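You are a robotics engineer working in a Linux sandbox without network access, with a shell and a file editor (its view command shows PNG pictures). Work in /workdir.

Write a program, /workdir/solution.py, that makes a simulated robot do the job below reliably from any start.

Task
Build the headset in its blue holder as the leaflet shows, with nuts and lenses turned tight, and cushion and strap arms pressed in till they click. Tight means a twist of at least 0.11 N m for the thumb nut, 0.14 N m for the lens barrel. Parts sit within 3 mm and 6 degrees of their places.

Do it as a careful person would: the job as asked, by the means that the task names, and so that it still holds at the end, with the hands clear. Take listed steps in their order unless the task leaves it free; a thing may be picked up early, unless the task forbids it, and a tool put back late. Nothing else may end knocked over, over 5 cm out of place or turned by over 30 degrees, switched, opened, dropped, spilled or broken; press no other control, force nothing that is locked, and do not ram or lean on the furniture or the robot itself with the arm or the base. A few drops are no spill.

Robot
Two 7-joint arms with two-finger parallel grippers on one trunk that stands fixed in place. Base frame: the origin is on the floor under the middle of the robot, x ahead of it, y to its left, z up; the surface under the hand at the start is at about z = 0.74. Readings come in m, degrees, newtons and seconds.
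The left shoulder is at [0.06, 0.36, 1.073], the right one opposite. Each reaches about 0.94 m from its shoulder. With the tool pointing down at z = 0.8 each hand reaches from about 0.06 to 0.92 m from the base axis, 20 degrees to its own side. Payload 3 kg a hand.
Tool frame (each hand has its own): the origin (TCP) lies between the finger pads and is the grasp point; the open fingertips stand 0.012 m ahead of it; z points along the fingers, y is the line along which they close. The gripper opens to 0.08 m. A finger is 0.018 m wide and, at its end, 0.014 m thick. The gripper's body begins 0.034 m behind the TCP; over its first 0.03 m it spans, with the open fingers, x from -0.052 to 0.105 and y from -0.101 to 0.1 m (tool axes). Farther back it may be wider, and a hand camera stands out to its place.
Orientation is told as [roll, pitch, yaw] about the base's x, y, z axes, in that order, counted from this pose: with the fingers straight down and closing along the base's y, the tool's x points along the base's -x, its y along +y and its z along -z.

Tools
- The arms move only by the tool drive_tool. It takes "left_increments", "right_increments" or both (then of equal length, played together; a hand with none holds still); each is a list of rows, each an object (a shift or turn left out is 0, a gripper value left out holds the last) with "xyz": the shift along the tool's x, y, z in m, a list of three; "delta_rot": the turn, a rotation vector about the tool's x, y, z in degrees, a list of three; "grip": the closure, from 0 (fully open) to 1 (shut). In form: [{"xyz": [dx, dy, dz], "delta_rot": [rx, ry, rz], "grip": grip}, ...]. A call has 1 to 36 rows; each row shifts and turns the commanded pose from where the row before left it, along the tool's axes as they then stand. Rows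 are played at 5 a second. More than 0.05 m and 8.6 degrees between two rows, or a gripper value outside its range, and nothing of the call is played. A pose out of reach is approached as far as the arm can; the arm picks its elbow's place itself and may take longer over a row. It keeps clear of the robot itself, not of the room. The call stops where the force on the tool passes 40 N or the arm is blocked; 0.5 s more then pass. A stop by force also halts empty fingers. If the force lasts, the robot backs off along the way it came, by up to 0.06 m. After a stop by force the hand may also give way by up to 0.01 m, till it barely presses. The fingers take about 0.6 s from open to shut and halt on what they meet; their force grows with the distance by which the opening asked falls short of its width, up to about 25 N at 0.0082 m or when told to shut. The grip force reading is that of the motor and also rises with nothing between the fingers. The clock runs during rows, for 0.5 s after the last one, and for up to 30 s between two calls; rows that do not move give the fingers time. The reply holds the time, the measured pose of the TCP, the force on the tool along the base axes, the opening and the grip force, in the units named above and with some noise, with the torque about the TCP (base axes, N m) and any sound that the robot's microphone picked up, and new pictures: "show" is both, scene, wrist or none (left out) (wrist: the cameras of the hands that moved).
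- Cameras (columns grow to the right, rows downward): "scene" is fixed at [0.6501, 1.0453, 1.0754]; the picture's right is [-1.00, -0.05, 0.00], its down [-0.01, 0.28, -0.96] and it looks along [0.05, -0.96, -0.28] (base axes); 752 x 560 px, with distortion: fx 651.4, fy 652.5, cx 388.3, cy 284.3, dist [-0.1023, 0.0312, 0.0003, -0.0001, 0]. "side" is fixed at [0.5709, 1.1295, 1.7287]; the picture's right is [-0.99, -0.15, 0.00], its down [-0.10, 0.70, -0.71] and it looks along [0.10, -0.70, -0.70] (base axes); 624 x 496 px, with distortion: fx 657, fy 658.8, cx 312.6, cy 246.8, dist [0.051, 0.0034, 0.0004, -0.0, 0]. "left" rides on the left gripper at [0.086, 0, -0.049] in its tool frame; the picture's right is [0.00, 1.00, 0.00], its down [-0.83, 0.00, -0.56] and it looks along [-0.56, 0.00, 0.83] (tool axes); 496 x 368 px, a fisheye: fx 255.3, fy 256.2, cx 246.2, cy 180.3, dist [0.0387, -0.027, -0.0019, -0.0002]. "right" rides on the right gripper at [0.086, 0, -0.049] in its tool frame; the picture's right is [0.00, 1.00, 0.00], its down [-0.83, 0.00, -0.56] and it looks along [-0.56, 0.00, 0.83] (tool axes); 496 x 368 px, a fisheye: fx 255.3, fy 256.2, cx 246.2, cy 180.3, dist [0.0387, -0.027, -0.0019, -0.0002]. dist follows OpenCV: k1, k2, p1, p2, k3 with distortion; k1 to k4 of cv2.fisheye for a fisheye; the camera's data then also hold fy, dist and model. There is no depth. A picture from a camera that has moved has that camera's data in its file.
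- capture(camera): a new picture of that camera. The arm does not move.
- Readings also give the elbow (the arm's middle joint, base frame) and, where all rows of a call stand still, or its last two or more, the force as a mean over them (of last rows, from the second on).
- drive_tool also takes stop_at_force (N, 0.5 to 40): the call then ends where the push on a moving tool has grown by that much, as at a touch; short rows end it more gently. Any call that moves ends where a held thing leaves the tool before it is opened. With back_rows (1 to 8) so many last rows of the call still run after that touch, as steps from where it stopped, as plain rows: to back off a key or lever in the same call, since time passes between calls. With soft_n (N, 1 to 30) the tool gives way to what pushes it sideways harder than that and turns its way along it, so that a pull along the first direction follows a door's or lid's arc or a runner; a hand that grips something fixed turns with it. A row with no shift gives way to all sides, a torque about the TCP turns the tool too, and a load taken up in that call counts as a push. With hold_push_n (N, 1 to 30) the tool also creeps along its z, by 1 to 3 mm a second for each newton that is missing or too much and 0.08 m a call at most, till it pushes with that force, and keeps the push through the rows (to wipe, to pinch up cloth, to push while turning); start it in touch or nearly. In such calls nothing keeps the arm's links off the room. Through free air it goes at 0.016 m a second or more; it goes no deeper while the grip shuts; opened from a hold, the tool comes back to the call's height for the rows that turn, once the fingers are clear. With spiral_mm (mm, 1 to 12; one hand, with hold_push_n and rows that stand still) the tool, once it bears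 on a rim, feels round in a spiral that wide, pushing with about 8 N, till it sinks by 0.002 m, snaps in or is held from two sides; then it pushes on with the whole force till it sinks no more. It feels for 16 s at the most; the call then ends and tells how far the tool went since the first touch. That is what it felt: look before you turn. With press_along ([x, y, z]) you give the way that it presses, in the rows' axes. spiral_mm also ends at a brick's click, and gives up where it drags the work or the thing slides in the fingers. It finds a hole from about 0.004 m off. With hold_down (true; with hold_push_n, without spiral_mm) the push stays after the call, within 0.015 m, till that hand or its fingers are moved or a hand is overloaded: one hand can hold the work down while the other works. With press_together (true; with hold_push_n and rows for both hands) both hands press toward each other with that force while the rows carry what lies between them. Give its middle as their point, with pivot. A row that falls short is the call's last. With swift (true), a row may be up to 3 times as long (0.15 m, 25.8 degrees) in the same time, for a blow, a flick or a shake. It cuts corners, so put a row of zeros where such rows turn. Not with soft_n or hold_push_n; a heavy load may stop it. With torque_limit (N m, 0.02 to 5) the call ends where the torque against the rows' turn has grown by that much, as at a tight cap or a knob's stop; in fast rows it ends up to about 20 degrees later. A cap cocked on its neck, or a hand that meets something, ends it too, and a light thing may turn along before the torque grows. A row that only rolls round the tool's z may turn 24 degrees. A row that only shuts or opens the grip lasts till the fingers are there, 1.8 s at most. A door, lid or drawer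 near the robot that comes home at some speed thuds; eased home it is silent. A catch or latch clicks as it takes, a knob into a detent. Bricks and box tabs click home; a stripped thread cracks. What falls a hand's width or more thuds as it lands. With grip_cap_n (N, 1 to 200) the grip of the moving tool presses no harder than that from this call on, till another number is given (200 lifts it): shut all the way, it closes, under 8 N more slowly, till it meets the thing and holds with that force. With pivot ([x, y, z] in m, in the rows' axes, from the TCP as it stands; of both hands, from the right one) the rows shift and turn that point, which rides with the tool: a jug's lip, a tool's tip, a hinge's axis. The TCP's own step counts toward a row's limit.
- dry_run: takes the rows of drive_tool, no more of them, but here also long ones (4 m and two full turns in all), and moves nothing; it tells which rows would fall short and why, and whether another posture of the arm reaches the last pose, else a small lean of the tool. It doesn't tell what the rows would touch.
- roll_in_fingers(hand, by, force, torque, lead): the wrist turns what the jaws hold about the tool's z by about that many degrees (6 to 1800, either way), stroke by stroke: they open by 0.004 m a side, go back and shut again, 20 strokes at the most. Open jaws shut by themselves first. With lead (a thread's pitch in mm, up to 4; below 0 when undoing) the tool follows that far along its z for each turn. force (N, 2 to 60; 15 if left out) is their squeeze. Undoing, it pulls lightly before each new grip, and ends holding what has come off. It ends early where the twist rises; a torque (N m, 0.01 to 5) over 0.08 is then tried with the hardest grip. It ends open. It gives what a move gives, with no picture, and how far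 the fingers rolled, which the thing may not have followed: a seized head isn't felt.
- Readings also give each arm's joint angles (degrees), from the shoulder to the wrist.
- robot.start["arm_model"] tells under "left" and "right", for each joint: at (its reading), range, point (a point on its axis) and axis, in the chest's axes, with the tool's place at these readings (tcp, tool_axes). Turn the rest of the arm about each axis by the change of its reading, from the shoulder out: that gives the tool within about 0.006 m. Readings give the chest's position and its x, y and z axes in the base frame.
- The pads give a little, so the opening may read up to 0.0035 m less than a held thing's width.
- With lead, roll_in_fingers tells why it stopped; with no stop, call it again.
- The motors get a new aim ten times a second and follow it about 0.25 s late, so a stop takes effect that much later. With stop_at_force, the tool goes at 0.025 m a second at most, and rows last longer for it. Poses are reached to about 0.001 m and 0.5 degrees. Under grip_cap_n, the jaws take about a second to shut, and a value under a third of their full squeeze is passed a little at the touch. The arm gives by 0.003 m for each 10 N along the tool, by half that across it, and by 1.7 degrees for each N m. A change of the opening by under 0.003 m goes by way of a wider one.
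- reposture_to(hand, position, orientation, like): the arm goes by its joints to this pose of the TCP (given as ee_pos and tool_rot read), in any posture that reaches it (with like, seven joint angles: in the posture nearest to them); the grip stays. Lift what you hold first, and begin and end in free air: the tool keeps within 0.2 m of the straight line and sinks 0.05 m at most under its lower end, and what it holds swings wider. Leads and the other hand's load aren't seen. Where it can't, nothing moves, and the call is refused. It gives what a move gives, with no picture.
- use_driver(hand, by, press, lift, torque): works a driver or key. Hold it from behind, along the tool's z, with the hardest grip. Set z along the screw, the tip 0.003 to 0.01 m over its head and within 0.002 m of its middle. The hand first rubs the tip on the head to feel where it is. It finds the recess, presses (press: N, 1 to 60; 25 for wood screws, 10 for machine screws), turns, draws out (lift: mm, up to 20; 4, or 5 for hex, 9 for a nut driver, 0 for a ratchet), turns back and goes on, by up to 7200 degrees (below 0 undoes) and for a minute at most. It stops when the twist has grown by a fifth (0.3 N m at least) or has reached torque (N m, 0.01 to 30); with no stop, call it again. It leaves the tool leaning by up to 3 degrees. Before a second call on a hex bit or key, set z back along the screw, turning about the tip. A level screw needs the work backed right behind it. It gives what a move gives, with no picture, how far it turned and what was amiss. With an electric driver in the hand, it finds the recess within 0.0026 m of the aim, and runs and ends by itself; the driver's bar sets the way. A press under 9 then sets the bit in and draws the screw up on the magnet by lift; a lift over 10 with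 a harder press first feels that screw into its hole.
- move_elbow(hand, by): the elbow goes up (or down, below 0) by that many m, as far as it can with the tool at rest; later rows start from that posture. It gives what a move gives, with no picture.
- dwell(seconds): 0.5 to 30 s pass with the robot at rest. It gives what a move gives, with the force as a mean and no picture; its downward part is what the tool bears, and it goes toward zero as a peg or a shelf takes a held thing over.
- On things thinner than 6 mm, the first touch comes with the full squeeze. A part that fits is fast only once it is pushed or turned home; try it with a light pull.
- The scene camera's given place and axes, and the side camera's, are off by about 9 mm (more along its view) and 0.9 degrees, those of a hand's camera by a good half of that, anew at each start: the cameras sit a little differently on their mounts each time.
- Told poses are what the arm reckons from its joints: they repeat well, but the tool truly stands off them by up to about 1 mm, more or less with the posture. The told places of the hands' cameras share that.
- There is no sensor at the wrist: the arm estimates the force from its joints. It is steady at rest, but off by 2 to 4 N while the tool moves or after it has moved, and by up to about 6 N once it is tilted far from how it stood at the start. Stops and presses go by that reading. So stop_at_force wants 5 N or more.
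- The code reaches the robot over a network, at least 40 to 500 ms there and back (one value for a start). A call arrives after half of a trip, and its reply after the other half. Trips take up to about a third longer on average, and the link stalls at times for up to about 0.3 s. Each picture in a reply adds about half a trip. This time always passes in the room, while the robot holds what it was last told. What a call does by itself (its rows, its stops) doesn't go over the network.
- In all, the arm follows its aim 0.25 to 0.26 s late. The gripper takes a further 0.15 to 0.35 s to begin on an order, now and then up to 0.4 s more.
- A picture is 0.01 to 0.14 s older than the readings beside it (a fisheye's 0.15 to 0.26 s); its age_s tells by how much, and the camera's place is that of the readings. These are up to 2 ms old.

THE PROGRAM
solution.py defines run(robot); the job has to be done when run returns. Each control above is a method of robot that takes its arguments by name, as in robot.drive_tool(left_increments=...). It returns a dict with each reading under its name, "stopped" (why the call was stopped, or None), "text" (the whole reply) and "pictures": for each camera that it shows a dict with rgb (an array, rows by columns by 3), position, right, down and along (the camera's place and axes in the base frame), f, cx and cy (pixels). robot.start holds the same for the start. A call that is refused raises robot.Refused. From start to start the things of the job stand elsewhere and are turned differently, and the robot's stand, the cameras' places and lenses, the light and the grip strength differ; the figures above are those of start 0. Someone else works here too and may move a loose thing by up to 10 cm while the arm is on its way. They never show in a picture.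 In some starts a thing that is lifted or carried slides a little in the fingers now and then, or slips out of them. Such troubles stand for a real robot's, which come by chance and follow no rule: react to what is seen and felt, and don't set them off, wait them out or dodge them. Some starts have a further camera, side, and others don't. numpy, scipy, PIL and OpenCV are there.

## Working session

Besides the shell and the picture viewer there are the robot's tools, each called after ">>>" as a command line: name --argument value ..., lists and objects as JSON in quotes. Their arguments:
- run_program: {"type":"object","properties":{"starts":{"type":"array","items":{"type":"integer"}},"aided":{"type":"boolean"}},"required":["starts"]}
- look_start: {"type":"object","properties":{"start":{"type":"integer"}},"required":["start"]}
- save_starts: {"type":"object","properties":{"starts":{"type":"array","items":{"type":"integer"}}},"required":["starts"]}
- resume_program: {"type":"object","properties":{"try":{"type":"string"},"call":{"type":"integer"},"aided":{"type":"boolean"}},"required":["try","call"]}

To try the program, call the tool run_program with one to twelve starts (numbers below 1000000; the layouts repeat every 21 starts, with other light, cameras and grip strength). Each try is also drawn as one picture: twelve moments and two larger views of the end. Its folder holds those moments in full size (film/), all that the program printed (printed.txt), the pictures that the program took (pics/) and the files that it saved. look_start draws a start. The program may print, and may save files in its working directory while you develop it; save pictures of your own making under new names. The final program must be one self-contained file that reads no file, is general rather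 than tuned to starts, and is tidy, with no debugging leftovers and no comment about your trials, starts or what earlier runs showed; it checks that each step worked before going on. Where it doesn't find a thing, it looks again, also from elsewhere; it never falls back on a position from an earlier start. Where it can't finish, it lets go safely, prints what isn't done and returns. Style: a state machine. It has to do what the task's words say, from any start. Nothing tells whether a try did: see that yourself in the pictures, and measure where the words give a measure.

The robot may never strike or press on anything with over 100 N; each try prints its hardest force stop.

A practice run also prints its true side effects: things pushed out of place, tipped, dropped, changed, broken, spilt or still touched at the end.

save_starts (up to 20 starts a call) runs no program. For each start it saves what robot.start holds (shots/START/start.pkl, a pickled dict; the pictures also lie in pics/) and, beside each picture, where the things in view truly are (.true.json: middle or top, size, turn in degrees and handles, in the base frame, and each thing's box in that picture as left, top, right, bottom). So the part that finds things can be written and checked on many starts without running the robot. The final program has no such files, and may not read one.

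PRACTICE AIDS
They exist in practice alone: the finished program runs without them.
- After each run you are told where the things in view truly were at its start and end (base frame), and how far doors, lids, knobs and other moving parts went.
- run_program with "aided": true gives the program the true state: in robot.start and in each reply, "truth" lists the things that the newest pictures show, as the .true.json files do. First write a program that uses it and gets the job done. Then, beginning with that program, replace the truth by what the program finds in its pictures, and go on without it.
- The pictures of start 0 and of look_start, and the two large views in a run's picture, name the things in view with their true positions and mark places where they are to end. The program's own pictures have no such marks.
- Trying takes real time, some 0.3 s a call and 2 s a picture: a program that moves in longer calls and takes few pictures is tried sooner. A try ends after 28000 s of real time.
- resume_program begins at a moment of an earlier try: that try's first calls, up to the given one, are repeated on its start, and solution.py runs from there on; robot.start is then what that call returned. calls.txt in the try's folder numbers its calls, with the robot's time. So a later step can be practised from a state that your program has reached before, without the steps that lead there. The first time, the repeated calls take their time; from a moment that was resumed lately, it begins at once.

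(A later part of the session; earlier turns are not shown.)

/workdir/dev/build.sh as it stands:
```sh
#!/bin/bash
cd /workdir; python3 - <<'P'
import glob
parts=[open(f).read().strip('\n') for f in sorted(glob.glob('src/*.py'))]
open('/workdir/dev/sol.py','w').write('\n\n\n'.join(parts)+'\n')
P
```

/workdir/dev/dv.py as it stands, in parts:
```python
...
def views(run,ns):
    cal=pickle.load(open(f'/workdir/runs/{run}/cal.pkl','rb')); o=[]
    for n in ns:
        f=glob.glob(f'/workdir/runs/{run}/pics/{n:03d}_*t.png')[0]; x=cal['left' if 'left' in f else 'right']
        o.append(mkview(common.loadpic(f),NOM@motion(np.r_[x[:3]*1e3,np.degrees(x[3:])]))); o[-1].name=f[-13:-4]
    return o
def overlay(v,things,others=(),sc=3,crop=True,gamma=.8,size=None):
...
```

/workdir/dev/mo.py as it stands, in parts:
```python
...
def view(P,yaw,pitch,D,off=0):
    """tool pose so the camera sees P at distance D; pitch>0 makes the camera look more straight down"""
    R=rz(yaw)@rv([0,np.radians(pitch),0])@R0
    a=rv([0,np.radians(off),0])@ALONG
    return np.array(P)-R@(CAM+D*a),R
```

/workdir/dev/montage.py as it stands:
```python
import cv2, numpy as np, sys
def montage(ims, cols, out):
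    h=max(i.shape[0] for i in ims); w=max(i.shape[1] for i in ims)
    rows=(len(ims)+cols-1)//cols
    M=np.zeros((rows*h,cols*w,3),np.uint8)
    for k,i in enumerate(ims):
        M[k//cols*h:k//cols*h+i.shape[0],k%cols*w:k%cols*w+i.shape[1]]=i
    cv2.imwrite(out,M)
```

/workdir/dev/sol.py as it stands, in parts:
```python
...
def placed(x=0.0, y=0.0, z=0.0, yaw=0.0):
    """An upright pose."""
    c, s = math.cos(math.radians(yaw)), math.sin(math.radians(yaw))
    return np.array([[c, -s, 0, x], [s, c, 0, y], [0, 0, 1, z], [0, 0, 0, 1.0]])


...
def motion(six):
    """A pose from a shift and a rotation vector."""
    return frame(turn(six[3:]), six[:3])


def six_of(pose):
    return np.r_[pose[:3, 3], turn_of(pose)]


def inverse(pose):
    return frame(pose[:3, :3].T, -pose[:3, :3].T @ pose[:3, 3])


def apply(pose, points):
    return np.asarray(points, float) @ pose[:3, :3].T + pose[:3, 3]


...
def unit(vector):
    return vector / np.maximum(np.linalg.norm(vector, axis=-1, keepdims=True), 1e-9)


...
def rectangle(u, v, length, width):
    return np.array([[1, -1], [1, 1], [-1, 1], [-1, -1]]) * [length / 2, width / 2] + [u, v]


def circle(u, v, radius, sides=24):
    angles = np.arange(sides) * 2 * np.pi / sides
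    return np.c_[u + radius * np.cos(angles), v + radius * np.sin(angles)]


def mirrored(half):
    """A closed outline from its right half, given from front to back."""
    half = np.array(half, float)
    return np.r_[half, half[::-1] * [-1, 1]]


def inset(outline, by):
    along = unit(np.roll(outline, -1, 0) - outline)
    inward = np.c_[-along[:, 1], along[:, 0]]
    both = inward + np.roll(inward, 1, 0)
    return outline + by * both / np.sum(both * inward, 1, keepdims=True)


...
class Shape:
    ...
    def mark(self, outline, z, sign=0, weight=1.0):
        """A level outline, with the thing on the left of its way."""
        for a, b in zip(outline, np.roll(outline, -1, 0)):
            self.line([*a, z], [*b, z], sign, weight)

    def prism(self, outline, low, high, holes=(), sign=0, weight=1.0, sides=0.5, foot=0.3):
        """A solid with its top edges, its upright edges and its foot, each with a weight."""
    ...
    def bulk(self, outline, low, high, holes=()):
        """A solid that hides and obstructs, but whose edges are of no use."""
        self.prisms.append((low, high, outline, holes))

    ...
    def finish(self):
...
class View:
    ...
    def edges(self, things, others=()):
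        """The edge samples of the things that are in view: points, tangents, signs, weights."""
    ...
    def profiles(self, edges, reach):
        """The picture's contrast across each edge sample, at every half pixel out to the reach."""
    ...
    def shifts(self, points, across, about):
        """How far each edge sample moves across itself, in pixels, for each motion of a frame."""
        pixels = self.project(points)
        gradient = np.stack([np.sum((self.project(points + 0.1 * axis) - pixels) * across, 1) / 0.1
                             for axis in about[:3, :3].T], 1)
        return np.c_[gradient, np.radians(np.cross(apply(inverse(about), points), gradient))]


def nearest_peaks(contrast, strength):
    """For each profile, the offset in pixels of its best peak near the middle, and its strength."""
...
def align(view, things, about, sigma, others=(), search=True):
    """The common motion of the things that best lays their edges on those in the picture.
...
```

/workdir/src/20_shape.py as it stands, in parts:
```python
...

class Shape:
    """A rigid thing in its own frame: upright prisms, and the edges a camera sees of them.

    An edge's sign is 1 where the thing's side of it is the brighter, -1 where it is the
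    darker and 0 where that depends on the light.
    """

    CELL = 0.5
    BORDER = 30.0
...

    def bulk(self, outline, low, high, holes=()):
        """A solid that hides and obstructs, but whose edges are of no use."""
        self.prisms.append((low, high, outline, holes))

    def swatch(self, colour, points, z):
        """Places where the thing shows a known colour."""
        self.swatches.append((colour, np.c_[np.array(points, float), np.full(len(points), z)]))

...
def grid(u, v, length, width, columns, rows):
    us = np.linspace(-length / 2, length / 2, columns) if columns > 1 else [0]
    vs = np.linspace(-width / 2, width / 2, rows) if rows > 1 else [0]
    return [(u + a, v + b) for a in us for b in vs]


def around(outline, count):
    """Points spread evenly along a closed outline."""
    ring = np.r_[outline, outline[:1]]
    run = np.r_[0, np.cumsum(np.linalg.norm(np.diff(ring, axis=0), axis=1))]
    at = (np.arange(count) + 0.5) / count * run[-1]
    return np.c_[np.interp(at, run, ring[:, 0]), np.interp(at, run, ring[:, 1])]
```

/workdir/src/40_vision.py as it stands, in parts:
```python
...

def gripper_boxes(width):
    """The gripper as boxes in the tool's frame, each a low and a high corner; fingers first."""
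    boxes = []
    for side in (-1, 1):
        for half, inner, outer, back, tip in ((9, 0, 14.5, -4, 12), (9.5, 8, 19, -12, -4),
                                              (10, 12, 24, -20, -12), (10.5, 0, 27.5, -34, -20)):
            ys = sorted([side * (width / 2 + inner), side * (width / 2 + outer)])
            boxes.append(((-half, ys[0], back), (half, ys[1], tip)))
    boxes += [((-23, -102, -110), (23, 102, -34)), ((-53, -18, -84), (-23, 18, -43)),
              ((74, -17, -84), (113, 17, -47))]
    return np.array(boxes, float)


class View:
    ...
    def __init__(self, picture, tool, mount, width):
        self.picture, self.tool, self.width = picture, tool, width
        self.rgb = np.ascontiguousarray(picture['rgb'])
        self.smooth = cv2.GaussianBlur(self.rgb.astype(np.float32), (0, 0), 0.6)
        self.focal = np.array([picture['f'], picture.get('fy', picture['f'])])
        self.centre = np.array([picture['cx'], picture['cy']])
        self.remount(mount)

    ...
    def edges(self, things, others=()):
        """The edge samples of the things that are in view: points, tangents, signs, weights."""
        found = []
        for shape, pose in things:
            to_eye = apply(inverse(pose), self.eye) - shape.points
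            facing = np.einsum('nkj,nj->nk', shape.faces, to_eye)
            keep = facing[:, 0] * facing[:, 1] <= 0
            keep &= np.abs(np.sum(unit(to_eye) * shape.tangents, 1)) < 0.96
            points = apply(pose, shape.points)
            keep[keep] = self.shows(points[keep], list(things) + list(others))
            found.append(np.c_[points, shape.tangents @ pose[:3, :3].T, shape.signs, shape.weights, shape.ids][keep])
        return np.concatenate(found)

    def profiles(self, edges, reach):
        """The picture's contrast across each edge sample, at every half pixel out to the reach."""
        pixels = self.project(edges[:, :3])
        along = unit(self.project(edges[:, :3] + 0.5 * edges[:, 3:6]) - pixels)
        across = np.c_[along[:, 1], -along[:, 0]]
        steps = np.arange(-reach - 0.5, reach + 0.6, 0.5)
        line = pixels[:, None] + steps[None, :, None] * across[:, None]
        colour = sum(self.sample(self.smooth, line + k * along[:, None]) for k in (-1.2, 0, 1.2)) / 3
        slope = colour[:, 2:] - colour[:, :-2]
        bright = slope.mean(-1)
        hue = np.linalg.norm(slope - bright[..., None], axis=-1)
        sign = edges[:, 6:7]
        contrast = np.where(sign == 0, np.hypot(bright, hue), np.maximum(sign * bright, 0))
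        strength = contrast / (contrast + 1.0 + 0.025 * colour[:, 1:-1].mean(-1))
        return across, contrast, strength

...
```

View /workdir/v/a.png

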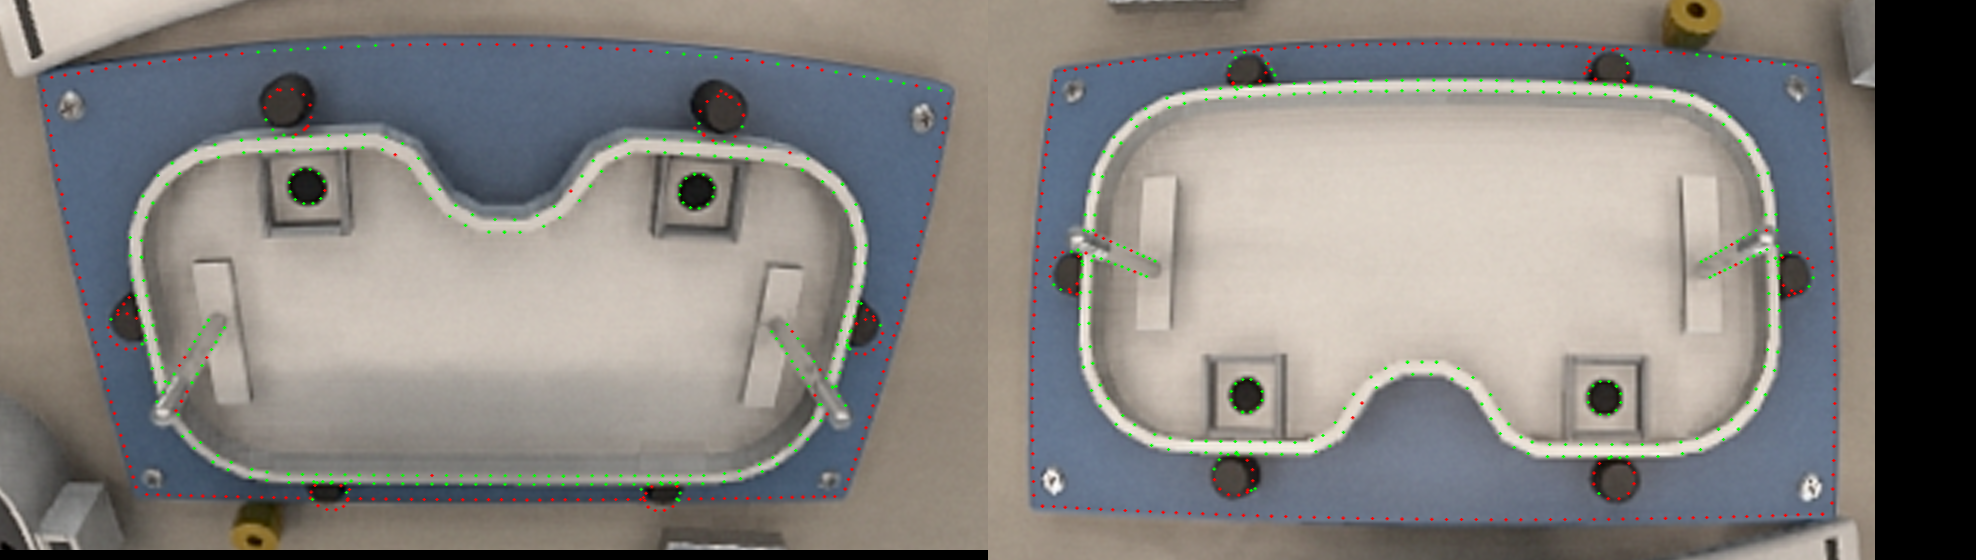

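```bash
cd /workdir/dev; cat > dimfit.py <<'E'
from dv import *
import sol
class Rec(Shape):
    def __init__(s,sp): super().__init__(sp); s.ends=[]
    def line(s,a,b,*x,**k): s.ends.append(np.r_[a,b]); super().line(a,b,*x,**k)
class Lite(Rec):
    def line(s,a,b,*x,**k): s.ends.append(np.r_[a,b])
class PD(dict):
    def __getattr__(s,k): return s[k]
def dimfit(build,p0,obs,spacing,fixed=(),it=7,vs=(.4,.4,.4,.06,.06,.06),ps=(5,5,.5,.1,.1,3),psig=2.0,quiet=False,search=(2,2,.7,.2,.2,1.5)):
    """obs: list of (pose guess, [views], others)"""
    p=PD(p0); names=[k for k in p if k not in fixed]; n=len(names)
    def mk(cls,p): s=cls(spacing); build(s,p); return s
    sh=mk(Rec,p).finish(); G=[o[0] for o in obs]; VV=[(g,v,o[2] if len(o)>2 else ()) for g,o in enumerate(obs) for v in o[1]]
    D=[six_of(inverse(G[g])@align(v,[(sh,G[g])],G[g],search,ot).change@G[g]) for g,v,ot in VV]
    X=np.zeros(n+6*len(G)+7*len(VV)); gi=lambda g:slice(n+6*g,n+6*g+6); vi=lambda k:slice(n+6*len(G)+7*k,n+6*len(G)+7*k+7)
    for g in range(len(G)): X[gi(g)]=np.median([d for d,w in zip(D,VV) if w[0]==g],0)
    for k,w in enumerate(VV): X[vi(k)][:6]=D[k]-X[gi(w[0])]
    S=np.r_[[psig]*n,np.tile(ps,len(G)),np.tile(np.r_[vs,.2],len(VV))]
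    for i in range(it):
        tol=[2,1.5,1,.7][i] if i<4 else .5
        p=PD(p0); p.update({k:p0[k]+x for k,x in zip(names,X)})
        sh=mk(Rec,p).finish(); E=np.array(sh.ends); dE=[(np.array(mk(Lite,PD(p,**{k:p[k]+.05})).ends)-E)/.05 for k in names]
        H=np.diag(1/S**2); b=-X/S**2; sup=[]; poses=[]
        for k,(g,v,ot) in enumerate(VV):
            T=G[g]@motion(X[gi(g)]+X[vi(k)][:6]); poses.append(T); e=v.edges([(sh,T)],ot)
            if len(e)<5: sup.append(0); continue
            a,c,s=v.profiles(e,4); o,s=nearest_peaks(c,s); J6=v.shifts(e[:,:3],a,T); ids=e[:,8].astype(int)
            q=apply(inverse(T),e[:,:3]); fr=(np.linalg.norm(q-E[ids,:3],axis=1)/np.linalg.norm(E[ids,3:]-E[ids,:3],axis=1))[:,None]
            J=np.zeros((len(e),len(X)))
            for j,d in enumerate(dE): J[:,j]=np.sum((d[ids,:3]*(1-fr)+d[ids,3:]*fr)*J6[:,:3],1)
            J[:,gi(g)]=J6; J[:,vi(k)]=np.c_[J6,e[:,6]]; o=o-e[:,6]*X[vi(k)][6]
            w=e[:,7]*s**2/(1+(o/tol)**2)**2*3; H+=J.T@(J*w[:,None]); b+=J.T@(w*o); sup.append(np.average(s*np.exp(-.5*(o/.7)**2),weights=e[:,7]))
        X+=np.linalg.solve(H,b)
    sd=np.sqrt(np.diag(np.linalg.inv(H)))
    print(build.__name__,' '.join('%s=%.2f(%.2f)'%(k,p0[k]+x,s) for k,x,s in zip(names,X,sd)))
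    print('  sup',np.array(sup),'bloom',np.array([X[vi(k)][6] for k in range(len(VV))]))
    print('  pose',[six_of(G[g]@motion(X[gi(g)])) for g in range(len(G))][:3],'view rms',np.std([X[vi(k)][:6] for k in range(len(VV))],0))
    return [(v,[(sh,T)],ot) for (g,v,ot),T in zip(VV,poses)]
E
cat > t3.py <<'E'
from dimfit import *
def visor(p):
    return mirrored([(p.n1,p.n1v),(p.n2,p.n2v),(p.n3,p.n3v),(p.n4,-p.W)]+[(p.L-p.r+p.r*math.sin(a),-p.W+p.r-p.r*math.cos(a)) for a in np.radians([0,22.5,45,67.5,90])]+[(p.L-p.r+p.r*math.cos(a),p.W-p.r+p.r*math.sin(a)) for a in np.radians([0,22.5,45,67.5,90])])
VP=dict(n1=5.5,n1v=-28,n2=13,n2v=-32.5,n3=21,n3v=-45,n4=28,W=48,L=92,r=30,wall=3)
def holder(s,p):
    V=visor(p)
    s.prism(rectangle(0,0,p.pl,p.pw),0,p.pz,sides=0,foot=0,weight=.6)
    s.prism(V,6,p.rim,holes=[inset(V,p.wall)],weight=0,sides=0,foot=0); s.mark(V,p.rim,1); s.mark(inset(V,p.wall)[::-1],p.rim,1,.6); s.bulk(V,6,10)
    for k in (-1,1):
        for u,v in (p.gu,-p.gv),(p.gu,p.gv),(p.gu2,0): s.prism(circle(k*u,v,p.gr,12),p.pz,p.gz,sign=-1,sides=.5,foot=0)
        s.prism(rectangle(k*p.lu,p.lv,p.ll,p.lw),10,p.lz,sign=1,sides=0,foot=0)
        s.prism(circle(k*p.su,p.sv,p.sr,12),14,55,weight=0,sides=1,foot=0)
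        s.mark(circle(k*p.ku,p.kv,p.kr,12),p.kz,-1,2)
        s.prism(rectangle(k*p.ku,p.kv,p.ko,p.ko),10,p.kt,[rectangle(k*p.ku,p.kv,p.ki,p.ki)],sides=0,foot=0,weight=.3)
V=views('005_start0',[2,4,5,7,8,10,11,13])+views('006_start0',[39,41,42])+views('004_start0',[20,22,24])
r=dimfit(holder,dict(VP,pl=235,pw=135,pz=6,rim=21,gu=48,gv=53.5,gu2=97.5,gr=5.7,gz=17,lu=73,lv=6,ll=10,lw=42,lz=14,su=73,sv=0,sr=2.3,ku=47,kv=-33.5,kr=4.6,kz=11,ko=21,ki=17.5,kt=15),[(placed(760.1,99.6,740,-90),V)],3,fixed=['L','W'],it=10,ps=(5,5,.1,.1,.1,3))
ims=[overlay(*r[i],sc=4,size=(900,560)) for i in (9,13)]
def board(s,p):
    s.prism(rectangle(0,0,p.L,p.W),0,p.t,sides=0,foot=0); s.prism(rectangle(p.hu,0,p.hl,p.hw),2,p.hz,weight=.3,sides=0,foot=0)
    for u,l,w in (p.bu,p.bl,p.bw),(p.fu,p.fl,p.fl): s.prism(rectangle(u,0,l+2*p.wall,w+2*p.wall),2,p.fz,[rectangle(u,0,l,w)],sign=-1,weight=.4,sides=0,foot=0)
    for k in(-1,1): s.mark(circle(k*p.su,p.sv,p.sr,12),p.t,1,2)
r=dimfit(board,dict(L=160,W=56,t=2,hu=0,hl=16,hw=32,hz=13,bu=-38,bl=49.5,bw=37.5,fu=40,fl=41.5,wall=2,fz=5,su=73,sv=-6,sr=5.2),[(placed(645,397,740,-108),views('005_start0',[17,19,20,24,59,61,62,63])),(placed(671,337,740,-103),views('005_start0',[16]))],2,fixed=['L'])
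ims+=[overlay(*r[i],sc=4,size=(900,560)) for i in (0,8)]
def carrier(s,p):
    s.prism(rectangle(0,0,p.L,p.W),12,p.t,sides=0,foot=0)
    for k in(-1,1):
        s.prism(rectangle(k*p.fu,0,p.fl+2*p.wall,p.fl+2*p.wall),15,p.fz,[rectangle(k*p.fu,0,p.fl,p.fl)],sign=1,weight=.5,sides=0,foot=0)
        s.mark(circle(k*p.su,p.sv,p.sr,12),p.t,-1,2)
r=dimfit(carrier,dict(L=160,W=56,t=15,fu=32,fl=45.5,wall=2,fz=19,su=73,sv=-6,sr=3),[(placed(821,398,740,-97),views('005_start0',[26,28,29,33]))],2,fixed=['L'])
ims+=[overlay(*r[i],sc=4,size=(900,560)) for i in (0,2)]
montage(ims,2,'/workdir/v/a.png')
def housing(s,p):
    V=visor(p); eyes=[circle(k*p.eu,p.ev,p.ei) for k in(-1,1)]
    s.prism(V,0,p.rim,[inset(V,p.wall)],sign=1,sides=.3,foot=.3); s.bulk(V,22,26,eyes)
    for k,e in zip((-1,1),eyes):
        s.prism(circle(k*p.eu,p.ev,p.eo),26,p.ez,[e],weight=.3,sides=0,foot=0); s.mark(circle(k*p.su,p.sv,p.sr,8),p.deck,-1,2)
        s.prism(rectangle(k*p.ku,0,p.kl,p.kw),12,p.kz,[rectangle(k*p.ju,0,p.jl,p.jw)],sign=1,sides=0,foot=0)
r=dimfit(housing,dict(VP,rim=34,eu=32,ev=6,ei=20,eo=23,ez=32,su=73,sv=0,sr=2.8,deck=27,ku=99.5,kl=15,kw=26,kz=32,ju=100,jl=7.5,jw=19),[(placed(836,-136,740,-90),views('006_start0',[47,50,54,58,62])+views('005_start0',[72]))],2,fixed=['L','W'])
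ims=[overlay(*r[i],sc=4,size=(900,700),gamma=.6) for i in (1,5)]
montage(ims,2,'/workdir/v/b.png')
E
cp ../runs/005_start0/cal.pkl ../runs/004_start0/; python3 t3.py
```

```text
holder n1=4.99(0.24) n1v=-28.08(0.07) n2=11.96(0.21) n2v=-32.03(0.21) n3=19.95(0.22) n3v=-44.00(0.23) n4=28.05(0.29) r=29.53(0.08) wall=3.01(0.05) pl=235.26(0.14) pw=135.38(0.08) pz=6.40(0.17) rim=21.30(0.16) gu=49.94(0.05) gv=54.66(0.05) gu2=98.62(0.09) gr=6.17(0.04) gz=15.47(0.18) lu=73.00(0.05) lv=4.91(0.08) ll=9.45(0.07) lw=41.45(0.14) lz=15.10(0.18) su=72.91(0.06) sv=-0.04(0.05) sr=2.50(0.03) ku=46.96(0.04) kv=-33.50(0.04) kr=4.99(0.03) kz=11.54(0.17) ko=21.10(0.13) ki=16.90(0.13) kt=16.69(0.20)
  sup [0.76 0.81 0.74 0.75 0.79 0.8  0.8  0.77 0.73 0.71 0.73 0.77 0.77 0.78] bloom [-0.07 -0.11 -0.08 -0.08 -0.1  -0.08 -0.13 -0.1  -0.14 -0.18 -0.19 -0.08 -0.1  -0.1 ]
  pose [array([760.1 ,  99.44, 740.01,  -0.03,   0.  , -90.07])] view rms [0.41 0.18 0.25 0.02 0.02 0.03]
board W=56.42(0.04) t=1.65(0.38) hu=0.01(0.09) hl=16.33(0.09) hw=32.20(0.20) hz=12.42(0.42) bu=-38.77(0.08) bl=47.74(0.16) bw=36.42(0.13) fu=39.08(0.05) fl=40.47(0.11) wall=2.61(0.09) fz=2.63(0.39) su=73.10(0.04) sv=-5.90(0.04) sr=5.16(0.05)
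  sup [0.79 0.75 0.76 0.73 0.7  0.75 0.74 0.78 0.74] bloom [-0.05  0.02 -0.14  0.09  0.08 -0.02 -0.01 -0.03  0.01]
  pose [array([ 645.33,  396.73,  739.84,    0.21,   -0.26, -107.91]), array([ 670.99,  336.86,  739.95,    0.03,   -0.03, -102.52])] view rms [0.17 0.3  0.12 0.02 0.01 0.01]
carrier W=55.58(0.07) t=14.16(0.51) fu=31.66(0.07) fl=44.50(0.14) wall=2.31(0.12) fz=19.10(0.54) su=73.05(0.07) sv=-5.80(0.06) sr=3.22(0.08)
  sup [0.54 0.48 0.54 0.53] bloom [ 0.06 -0.09  0.02 -0.11]
  pose [array([821.3 , 397.84, 739.95,   0.01,  -0.08, -96.8 ])] view rms [0.28 0.25 0.13 0.02 0.02 0.02]
housing n1=5.10(0.29) n1v=-27.93(0.09) n2=12.09(0.29) n2v=-31.95(0.28) n3=20.17(0.26) n3v=-44.04(0.22) n4=28.25(0.29) r=29.30(0.10) wall=2.78(0.06) rim=34.12(0.33) eu=32.01(0.09) ev=5.77(0.08) ei=20.80(0.09) eo=22.68(0.07) ez=30.86(0.35) su=73.07(0.08) sv=0.08(0.07) sr=3.42(0.06) deck=26.54(0.35) ku=99.98(0.09) kl=14.44(0.18) kw=24.96(0.12) kz=32.01(0.34) ju=99.58(0.08) jl=9.11(0.12) jw=19.14(0.14)
  sup [0.74 0.7  0.73 0.75 0.74 0.75] bloom [-0.29 -0.54 -0.51 -0.42 -0.43 -0.56]
  pose [array([ 836.05, -136.9 ,  740.01,    0.22,    0.03,  -89.82])] view rms [0.21 0.16 0.58 0.01 0.03 0.06]
```

View /workdir/v/a.png

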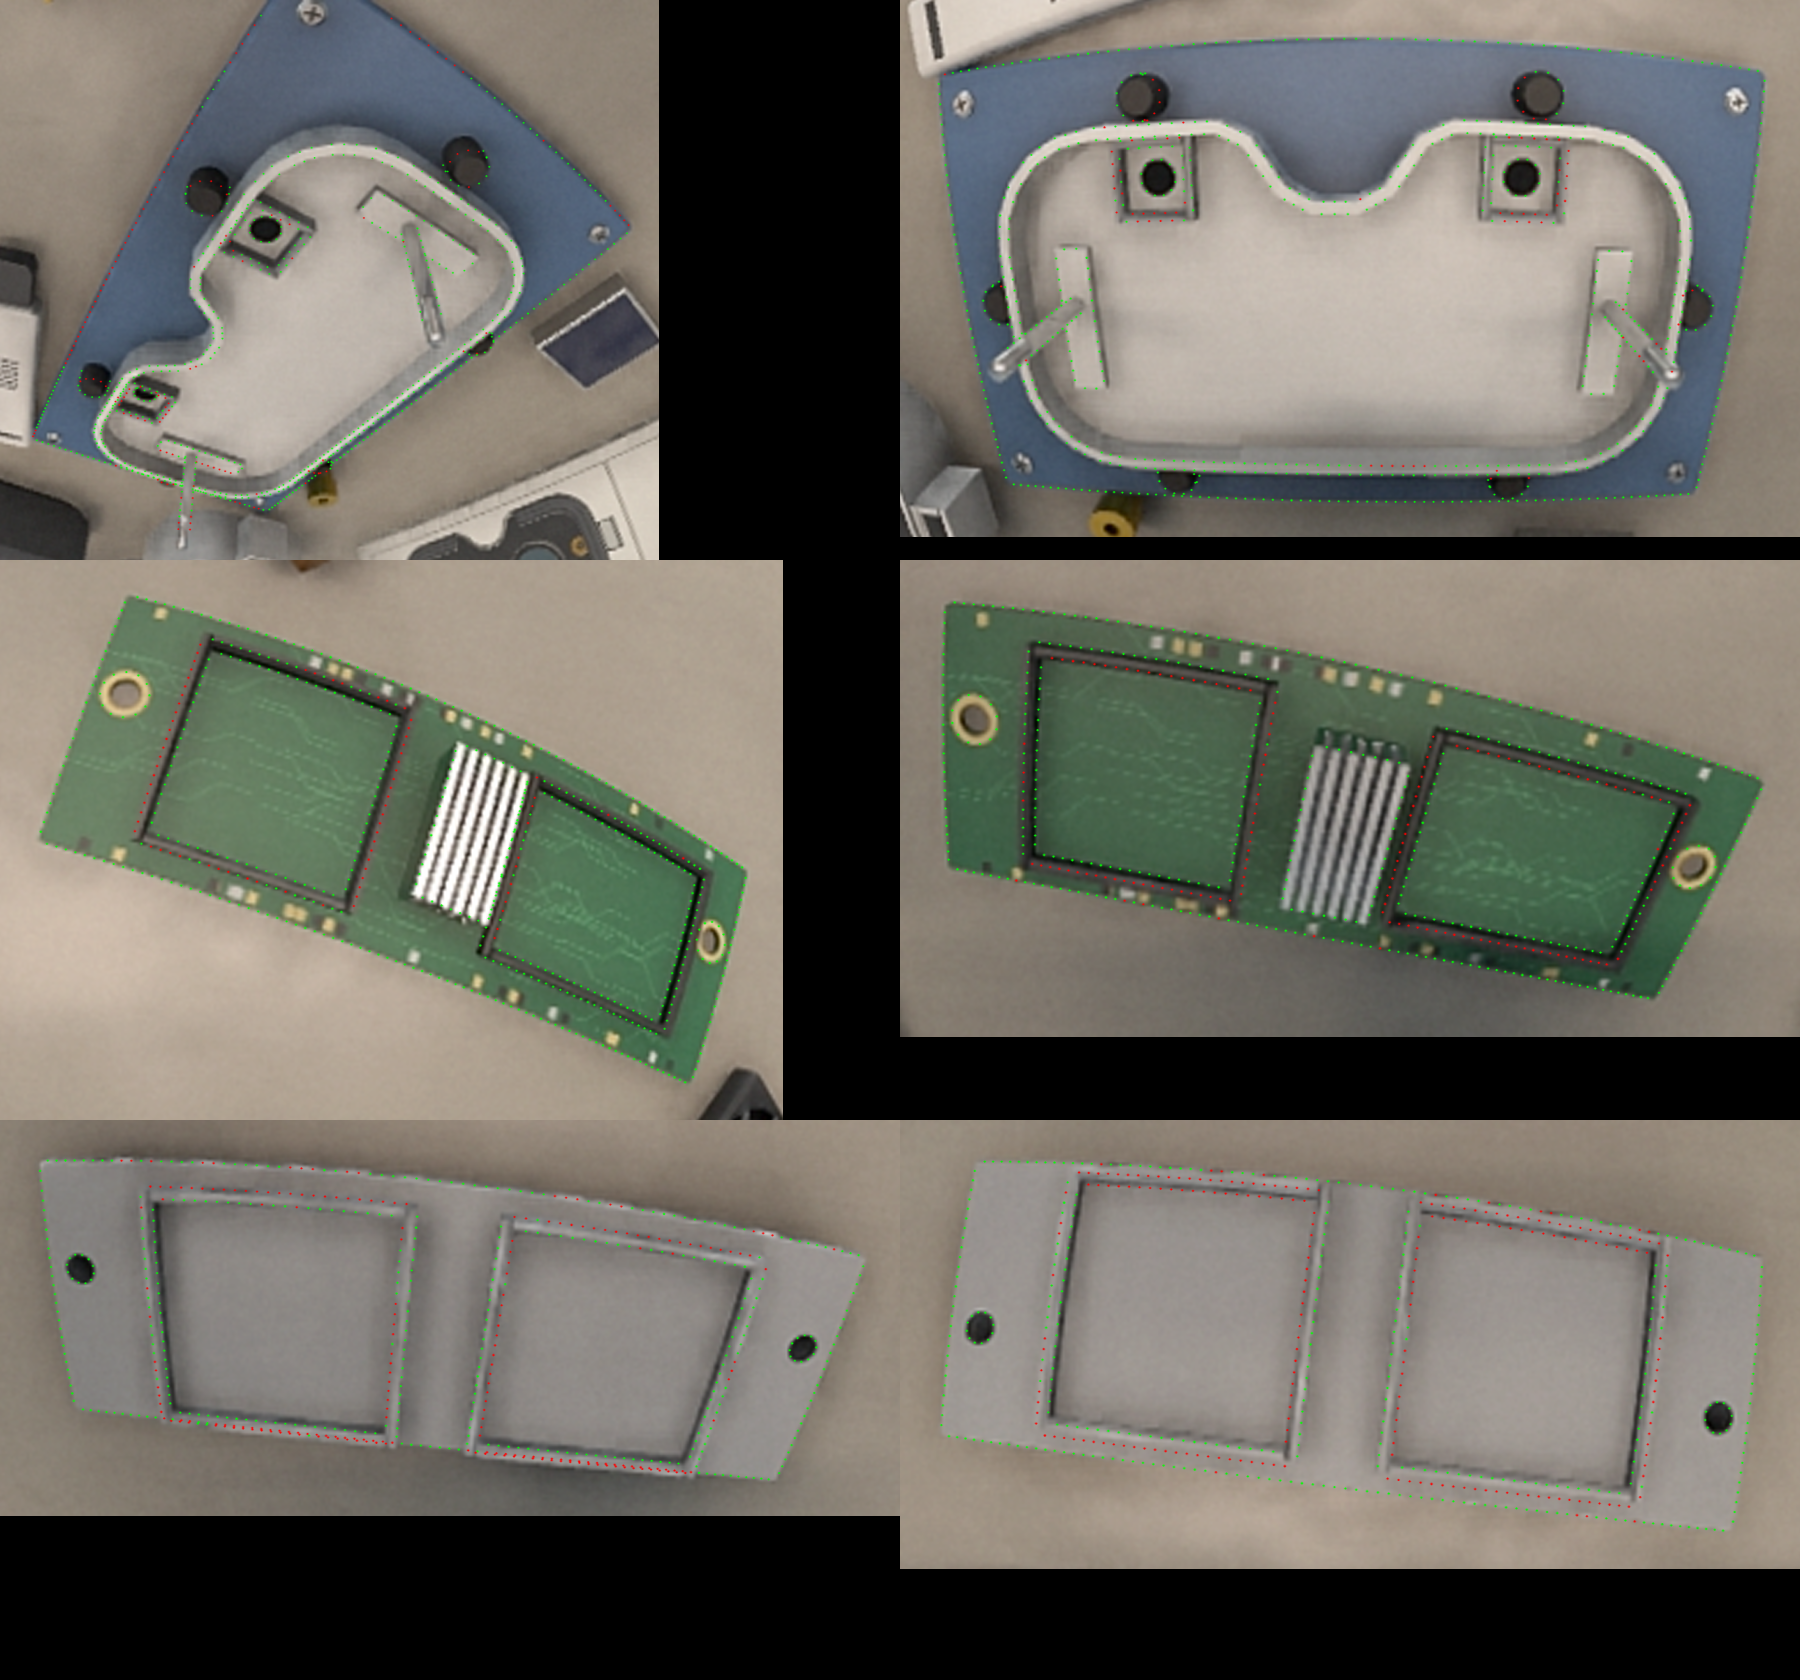

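```bash
cd /workdir; python3 - <<'E'
import re
s=open('src/20_shape.py').read()
a=s.index('    def line('); b=s.index('    def bulk(')
s=s[:a]+'''    def line(self, a, b, sign=0, weight=1.0, seen=NOWHERE, unseen=NOWHERE):
        """A straight edge that counts while one face looks toward the camera and another away."""
        a, b = np.array(a, float), np.array(b, float)
        length = np.linalg.norm(b - a)
        margin = 1.0 if length > 9 else 0.0
        count = max(1, round((length - 2 * margin) / self.spacing)) if weight else 0
        for s in margin + (np.arange(count) + 0.5) / max(count, 1) * (length - 2 * margin):
            self.samples.append([*(a + (b - a) * s / length), *((b - a) / length), sign, weight,
                                 *seen, *unseen, self.lines])
        self.lines += 1

    def mark(self, outline, z, sign=0, weight=1.0):
        """A level outline, with the thing on the left of its way."""
        for a, b in zip(outline, np.roll(outline, -1, 0)):
            self.line([*a, z], [*b, z], sign, weight, UP)

    def walls(self, outline, low, high, sign=0, top=1.0, crease=0.5, sides=0.5, foot=0.5):
        """The edges of upright walls, weighted by kind; a crease is a top edge over a wall in view."""
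        ends = np.roll(outline, -1, 0)
        along = unit(ends - outline)
        outward = np.c_[along[:, 1], -along[:, 0], np.zeros(len(along))]
        for a, b, before, face in zip(outline, ends, np.roll(outward, 1, 0), outward):
            self.line([*a, high], [*b, high], sign, top, UP, face)
            self.line([*a, high], [*b, high], 1, crease, UP, -face)
            self.line([*a, low], [*b, low], sign if sign < 0 else 0, foot, face)
            self.line([*a, low], [*a, high], sign if sign < 0 else 0, sides, before, face)
            self.line([*a, high], [*a, low], sign if sign < 0 else 0, sides, face, before)

    def prism(self, outline, low, high, holes=(), **edges):
        """A solid with the edges of its outer walls."""
        self.bulk(outline, low, high, holes)
        self.walls(outline, low, high, **edges)

'''+s[b:]
s=s.replace('"""A solid that hides and obstructs, but whose edges are of no use."""','"""A solid that hides and obstructs."""')
s=s.replace('class Shape:','UP, NOWHERE = (0, 0, 1), (0, 0, 0)\n\n\nclass Shape:')
open('src/20_shape.py','w').write(s)
s=open('src/40_vision.py').read()
s=s.replace("keep = facing[:, 0] * facing[:, 1] <= 0","keep = (facing[:, 0] >= 0) & (facing[:, 1] <= 0)")
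s=s.replace("cv2.GaussianBlur(self.rgb.astype(np.float32), (0, 0), 0.6)","cv2.GaussianBlur((self.rgb.astype(np.float32) / 255) ** GAMMA, (0, 0), 0.6)")
s=s.replace("""        strength = contrast / (contrast + 1.0 + 0.025 * colour[:, 1:-1].mean(-1))
""","""        level = colour[:, 1:-1].mean(-1) ** (1 / GAMMA)
        strength = contrast / (contrast + GAMMA * level ** (GAMMA - 1) * (0.004 + 0.025 * level) + 1e-6)
""")
s=s.replace("def gripper_boxes","GAMMA = 2.2\n\n\ndef gripper_boxes")
open('src/40_vision.py','w').write(s)
E
cat > src/30_models.py <<'E'
# The headset's frame: x runs along it, y from the nose to the brow, z up from the bench.
STUD = 73.0
EYE = (32.0, 6.0)
POCKET = (47.0, -33.5)
BAY = 39.0
SOCKET = 99.6
BROW = [(62.4 + 29.6 * math.sin(a), -18.4 - 29.6 * math.cos(a)) for a in np.radians(np.arange(0, 91, 22.5))]
BROW += [(u, -v) for u, v in BROW[::-1]]
VISOR = mirrored([(5, -28), (12, -32), (20, -44), (28, -48)] + BROW)
BARE = dict(crease=0, sides=0, foot=0)


def holder_shape():
    shape = Shape(4.0)
    plate = rectangle(0, 0, 235.4, 135.4)
    shape.prism(plate, 0, 6, top=0.6, **BARE)
    shape.bulk(VISOR, 6, 21, [inset(VISOR, 3)])
    shape.mark(VISOR, 21, 1)
    shape.mark(inset(VISOR, 3)[::-1], 21, 1, 0.6)
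    shape.bulk(VISOR, 6, 11)
    for side in (-1, 1):
        for u, v in (50, -54.6), (50, 54.6), (98.6, 0):
            shape.prism(circle(side * u, v, 6.1, 12), 6, 15.5, sign=-1, crease=0)
        shape.prism(rectangle(side * STUD, 5, 9.6, 41.6), 11, 15, sign=1, top=0.4, crease=0.4, sides=0, foot=0)
        shape.prism(circle(side * STUD, 0, 2.5, 12), 15, 55, top=0, crease=0, sides=0.4, foot=0)
        shape.bulk(circle(side * STUD, 0, 2.5, 12), 15, 60)
        shape.mark(circle(side * POCKET[0], POCKET[1], 5, 12), 11.2, -1, 2.0)
        shape.bulk(rectangle(side * POCKET[0], POCKET[1], 21.2, 21.2), 11, 16.5,
                   [rectangle(side * POCKET[0], POCKET[1], 17, 17)])
    shape.swatch('blue', around(inset(plate, 4), 28), 6)
    shape.swatch('blue', [(0, -40), (0, -46), (0, -52), (-8, -46), (8, -46)], 6)
    shape.swatch('white', grid(0, 10, 110, 30, 5, 2), 11)
    return shape.finish()


def camera_shape():
    shape = Shape(1.5)
    shape.prism(rectangle(0, 0, 16, 16), 0, 16, sides=1.0, foot=0.6)
    shape.mark(rectangle(0, 0, 9, 9), 16, -1)
    shape.swatch('orange', around(rectangle(0, 0, 12.5, 12.5), 8), 16)
    shape.swatch('bench', circle(0, 0, 22, 6), 0)
    return shape.finish()


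def board_shape():
    shape = Shape(3.0)
    shape.prism(rectangle(0, 0, 160, 56), 0, 2, crease=0, sides=0, foot=1.0)
    shape.prism(rectangle(0, 0, 16, 32), 2, 12.5, top=0.3, **BARE)
    for u, length, width in (-BAY, 49, 37), (BAY, 41, 41):
        bay = rectangle(u, 0, length, width)
        shape.prism(inset(bay, -2), 2, 5.5, [bay], sign=-1, top=0.4, crease=0, sides=0, foot=0.4)
        shape.walls(bay[::-1], 2, 5.5, sign=-1, top=0.4, crease=0, sides=0, foot=0.4)
    for side in (-1, 1):
        shape.mark(circle(side * STUD, -6, 5.1, 12), 2, 1, 2.0)
    shape.swatch('green', grid(-BAY, 0, 36, 22, 4, 3) + grid(BAY, 0, 26, 26, 3, 3) + grid(0, 15, 146, 0, 2, 1), 2)
    shape.swatch('bench', around(rectangle(0, 0, 176, 72), 12), 0)
    return shape.finish()


def battery_shape():
    shape = Shape(2.5)
    shape.prism(rectangle(0, 0, 48, 36), 0, 10)
    for side in (-1, 1):
        shape.line((side * 18, -17, 10), (side * 18, 17, 10))
        shape.swatch('yellow', grid(side * 21, 0, 0, 26, 1, 4), 10)
    shape.swatch('white', grid(0, 0, 28, 28, 2, 3), 10)
    return shape.finish()


def fan_shape():
    shape = Shape(2.5)
    shape.prism(rectangle(0, 0, 40, 40), 0, 10, sign=-1, crease=0, foot=1.0, sides=1.0)
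    shape.mark(circle(0, 0, 7, 12), 10, 1, 0.7)
    shape.swatch('dark', grid(0, 0, 32, 32, 4, 4), 10)
    shape.swatch('bench', around(rectangle(0, 0, 60, 60), 12), 0)
    return shape.finish()


def carrier_shape():
    shape = Shape(3.0)
    shape.prism(rectangle(0, 0, 160, 56), 12, 15, crease=0.7, sides=0, foot=0.3)
    for side in (-1, 1):
        shape.bulk(rectangle(side * STUD, 0, 14, 44), 0, 12)
        bay = rectangle(side * EYE[0], 0, 45, 45)
        shape.prism(inset(bay, -2), 15, 19, [bay], sign=1, top=0.2, crease=0.2, sides=0, foot=0)
        shape.walls(bay[::-1], 15, 19, sign=1, top=0.5, crease=0.5, sides=0, foot=0)
        shape.mark(circle(side * STUD, -6, 3.2, 12), 15, -1, 2.0)
        shape.swatch('grey', grid(side * EYE[0], 0, 30, 30, 3, 3) + grid(side * 69, 12, 10, 18, 2, 2), 15)
    shape.swatch('bench', around(rectangle(0, 0, 190, 86), 12), 0)
    return shape.finish()


def screen_shape():
    shape = Shape(2.5)
    shape.prism(rectangle(0, 0, 44, 44), 0, 9, top=0.4, crease=0.4)
    shape.mark(rectangle(0, 0, 40.5, 40.5), 9, -1)
    shape.swatch('navy', grid(0, 0, 32, 32, 4, 4), 9)
    shape.swatch('bench', around(rectangle(0, 0, 64, 64), 8), 0)
    return shape.finish()


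def housing_shape():
    shape = Shape(3.5)
    eyes = [circle(side * EYE[0], EYE[1], 20.6) for side in (-1, 1)]
    shape.prism(VISOR, 0, 34, [inset(VISOR, 3)], sign=1, sides=0.3, foot=0.3)
    shape.mark(inset(VISOR, 3)[::-1], 34, 1)
    shape.bulk(VISOR, 23, 26.5, eyes)
    for side, eye in zip((-1, 1), eyes):
        shape.prism(circle(side * EYE[0], EYE[1], 23), 26.5, 31, [eye], sign=1, top=0.2, crease=0.2, sides=0, foot=0)
        shape.mark(eye[::-1], 31, 0, 0.3)
        shape.mark(circle(side * STUD, 0, 3.3, 8), 26.5, -1, 2.0)
        slot = rectangle(side * SOCKET, 0, 9, 19)
        shape.prism(rectangle(side * 99.6, 0, 14.8, 25), 12, 32, [slot], sign=1, sides=0, foot=0)
        shape.mark(slot[::-1], 32, 1)
        shape.swatch('dark', [(side * u, v) for u, v in ((0, 36), (20, 37), (45, 36), (66, 28), (74, 14), (74, -16),
                                                         (62, -32), (40, -32), (4, -16))], 30)
    shape.swatch('white', around(inset(VISOR, 1.5), 20), 34)
    return shape.finish()


def nut_shape():
    shape = Shape(1.5)
    shape.prism(circle(0, 0, 7.8), 6, 17, sides=1.0, foot=0.3)
    shape.prism(circle(0, 0, 6), 0, 6, top=0, crease=0, sides=0.3, foot=0.3)
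    shape.mark(circle(0, 0, 2.5, 12), 17, -1, 2.0)
    shape.swatch('yellow', circle(0, 0, 5, 8), 17)
    shape.swatch('bench', circle(0, 0, 21, 6), 0)
    return shape.finish()


def lens_shape():
    shape = Shape(2.5)
    shape.prism(circle(0, 0, 24.7, 48), 8, 21.5, sign=-1, crease=0.3, sides=1.0, foot=1.0)
    shape.bulk(circle(0, 0, 19.5), 0, 8)
    shape.mark(circle(0, 0, 19, 36), 20, 1)
    shape.swatch('teal', np.r_[circle(0, 0, 13, 8), circle(0, 0, 6, 4)], 20)
    shape.swatch('dark', circle(0, 0, 22, 8), 21)
    shape.swatch('bench', circle(0, 0, 40, 6), 0)
    return shape.finish()


def cushion_shape():
    shape = Shape(3.5)
    ring = mirrored([(25, -48)] + BROW)
    wall = np.r_[ring, inset(ring, 14)[::-1]]
    shape.bulk(wall, 0, 40)
    shape.mark(wall, 35)
    shape.swatch('dark', around(inset(ring, 7), 40)[:36], 25)
    shape.swatch('bench', grid(0, 0, 80, 0, 5, 1) + grid(0, -41, 20, 0, 3, 1), 0)
    return shape.finish()


def strap_shape():
    shape = Shape(2.5)
    shape.prism(rectangle(10.5, 0, 98, 24.5), 0, 11, sign=1)
    shape.prism(np.array([(-38.5, 9), (-56.5, 9), (-59.5, 6.5), (-59.5, -6.5), (-56.5, -9), (-38.5, -9)]),
                2.5, 8.5, sign=-1, crease=0, foot=0.7)
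    shape.mark(rectangle(49.5, 0, 3.5, 18), 11, -1)
    shape.swatch('white', grid(-25, 0, 18, 14, 3, 2) + grid(28, 0, 26, 14, 3, 2), 11)
    shape.swatch('dark', grid(-49, 0, 12, 10, 2, 2), 8.5)
    shape.swatch('bench', grid(0, 0, 90, 46, 4, 2), 0)
    return shape.finish()
E
dev/build.sh; cd dev; cat > t4.py <<'E'
from dimfit import *
import sol
def housing(s,p):
    V=VISOR; eyes=[circle(k*32,6,p.ei) for k in(-1,1)]
    s.prism(V,0,p.rim,[inset(V,p.wall)],sign=1,sides=.3,foot=.3); s.mark(inset(V,p.wall)[::-1],p.rim,1); s.bulk(V,22,26,eyes)
    for k,e in zip((-1,1),eyes):
        s.prism(circle(k*32,6,p.eo),26,p.ez,[e],sign=1,top=.3,crease=.3,sides=0,foot=0); s.mark(e[::-1],p.ez,0,.3); s.mark(circle(k*73,0,p.sr,8),p.deck,-1,2)
        sl=rectangle(k*p.ju,0,p.jl,p.jw); s.prism(rectangle(k*p.ku,0,p.kl,p.kw),12,p.kz,[sl],sign=1,sides=0,foot=0); s.mark(sl[::-1],p.kz,1)
def screen(s,p):
    s.prism(rectangle(0,0,p.L,p.L),0,p.h,top=.4,crease=.4); s.mark(rectangle(0,0,p.l,p.l),p.h2,-1)
for g in 1.0,1.6,2.2:
    sol.GAMMA=g; print('gamma',g)
    dimfit(housing,dict(wall=3,rim=34,ei=20.6,eo=23,ez=31,sr=3.3,deck=27,ku=99.5,kl=15,kw=26,kz=32,ju=100,jl=9,jw=19),[(placed(836,-136,740,-90),views('006_start0',[47,50,54,58,62])+views('005_start0',[72]))],2,fixed=['wall'])
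    dimfit(screen,dict(L=44,h=9,h2=9,l=40.5),[(placed(804,543,740,172),views('005_start0',[54,55,57,35,42,26,29]))],1.5)
E
python3 t4.py | grep -v pose
```

```text
gamma 1.0
housing rim=34.02(0.34) ei=20.93(0.07) eo=23.71(0.09) ez=32.54(0.35) sr=3.28(0.05) deck=26.44(0.35) ku=99.81(0.09) kl=14.77(0.18) kw=25.06(0.11) kz=31.97(0.35) ju=99.37(0.06) jl=9.00(0.11) jw=18.92(0.13)
  sup [0.76 0.72 0.73 0.75 0.73 0.76] bloom [-0.21 -0.44 -0.41 -0.34 -0.33 -0.4 ]
screen L=43.51(0.11) h=8.59(0.16) h2=9.49(0.14) l=39.92(0.11)
  sup [0.82 0.77 0.85 0.78 0.78 0.78 0.72] bloom [-0.03 -0.01 -0.03  0.05  0.07  0.12  0.2 ]
gamma 1.6
housing rim=34.08(0.34) ei=21.03(0.07) eo=23.73(0.08) ez=32.66(0.36) sr=3.38(0.05) deck=26.45(0.36) ku=99.77(0.09) kl=14.79(0.18) kw=25.09(0.12) kz=32.05(0.35) ju=99.37(0.06) jl=9.09(0.11) jw=19.03(0.14)
  sup [0.75 0.7  0.72 0.74 0.72 0.74] bloom [-0.12 -0.31 -0.29 -0.21 -0.21 -0.28]
screen L=43.51(0.10) h=8.72(0.16) h2=9.53(0.14) l=40.06(0.12)
  sup [0.81 0.77 0.84 0.78 0.77 0.76 0.71] bloom [-0.04 -0.02 -0.01  0.04  0.07  0.08  0.24]
gamma 2.2
housing rim=34.16(0.35) ei=21.10(0.07) eo=23.75(0.08) ez=32.79(0.37) sr=3.42(0.05) deck=26.46(0.37) ku=99.74(0.09) kl=14.74(0.19) kw=25.10(0.12) kz=32.16(0.36) ju=99.36(0.07) jl=9.12(0.13) jw=19.07(0.15)
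  sup [0.75 0.68 0.69 0.73 0.71 0.7 ] bloom [-0.05 -0.19 -0.19 -0.1  -0.09 -0.19]
screen L=43.52(0.11) h=8.82(0.16) h2=9.54(0.14) l=40.16(0.12)
  sup [0.8  0.76 0.83 0.76 0.76 0.74 0.69] bloom [-0.04 -0.03 -0.01  0.04  0.07  0.06  0.25]
```

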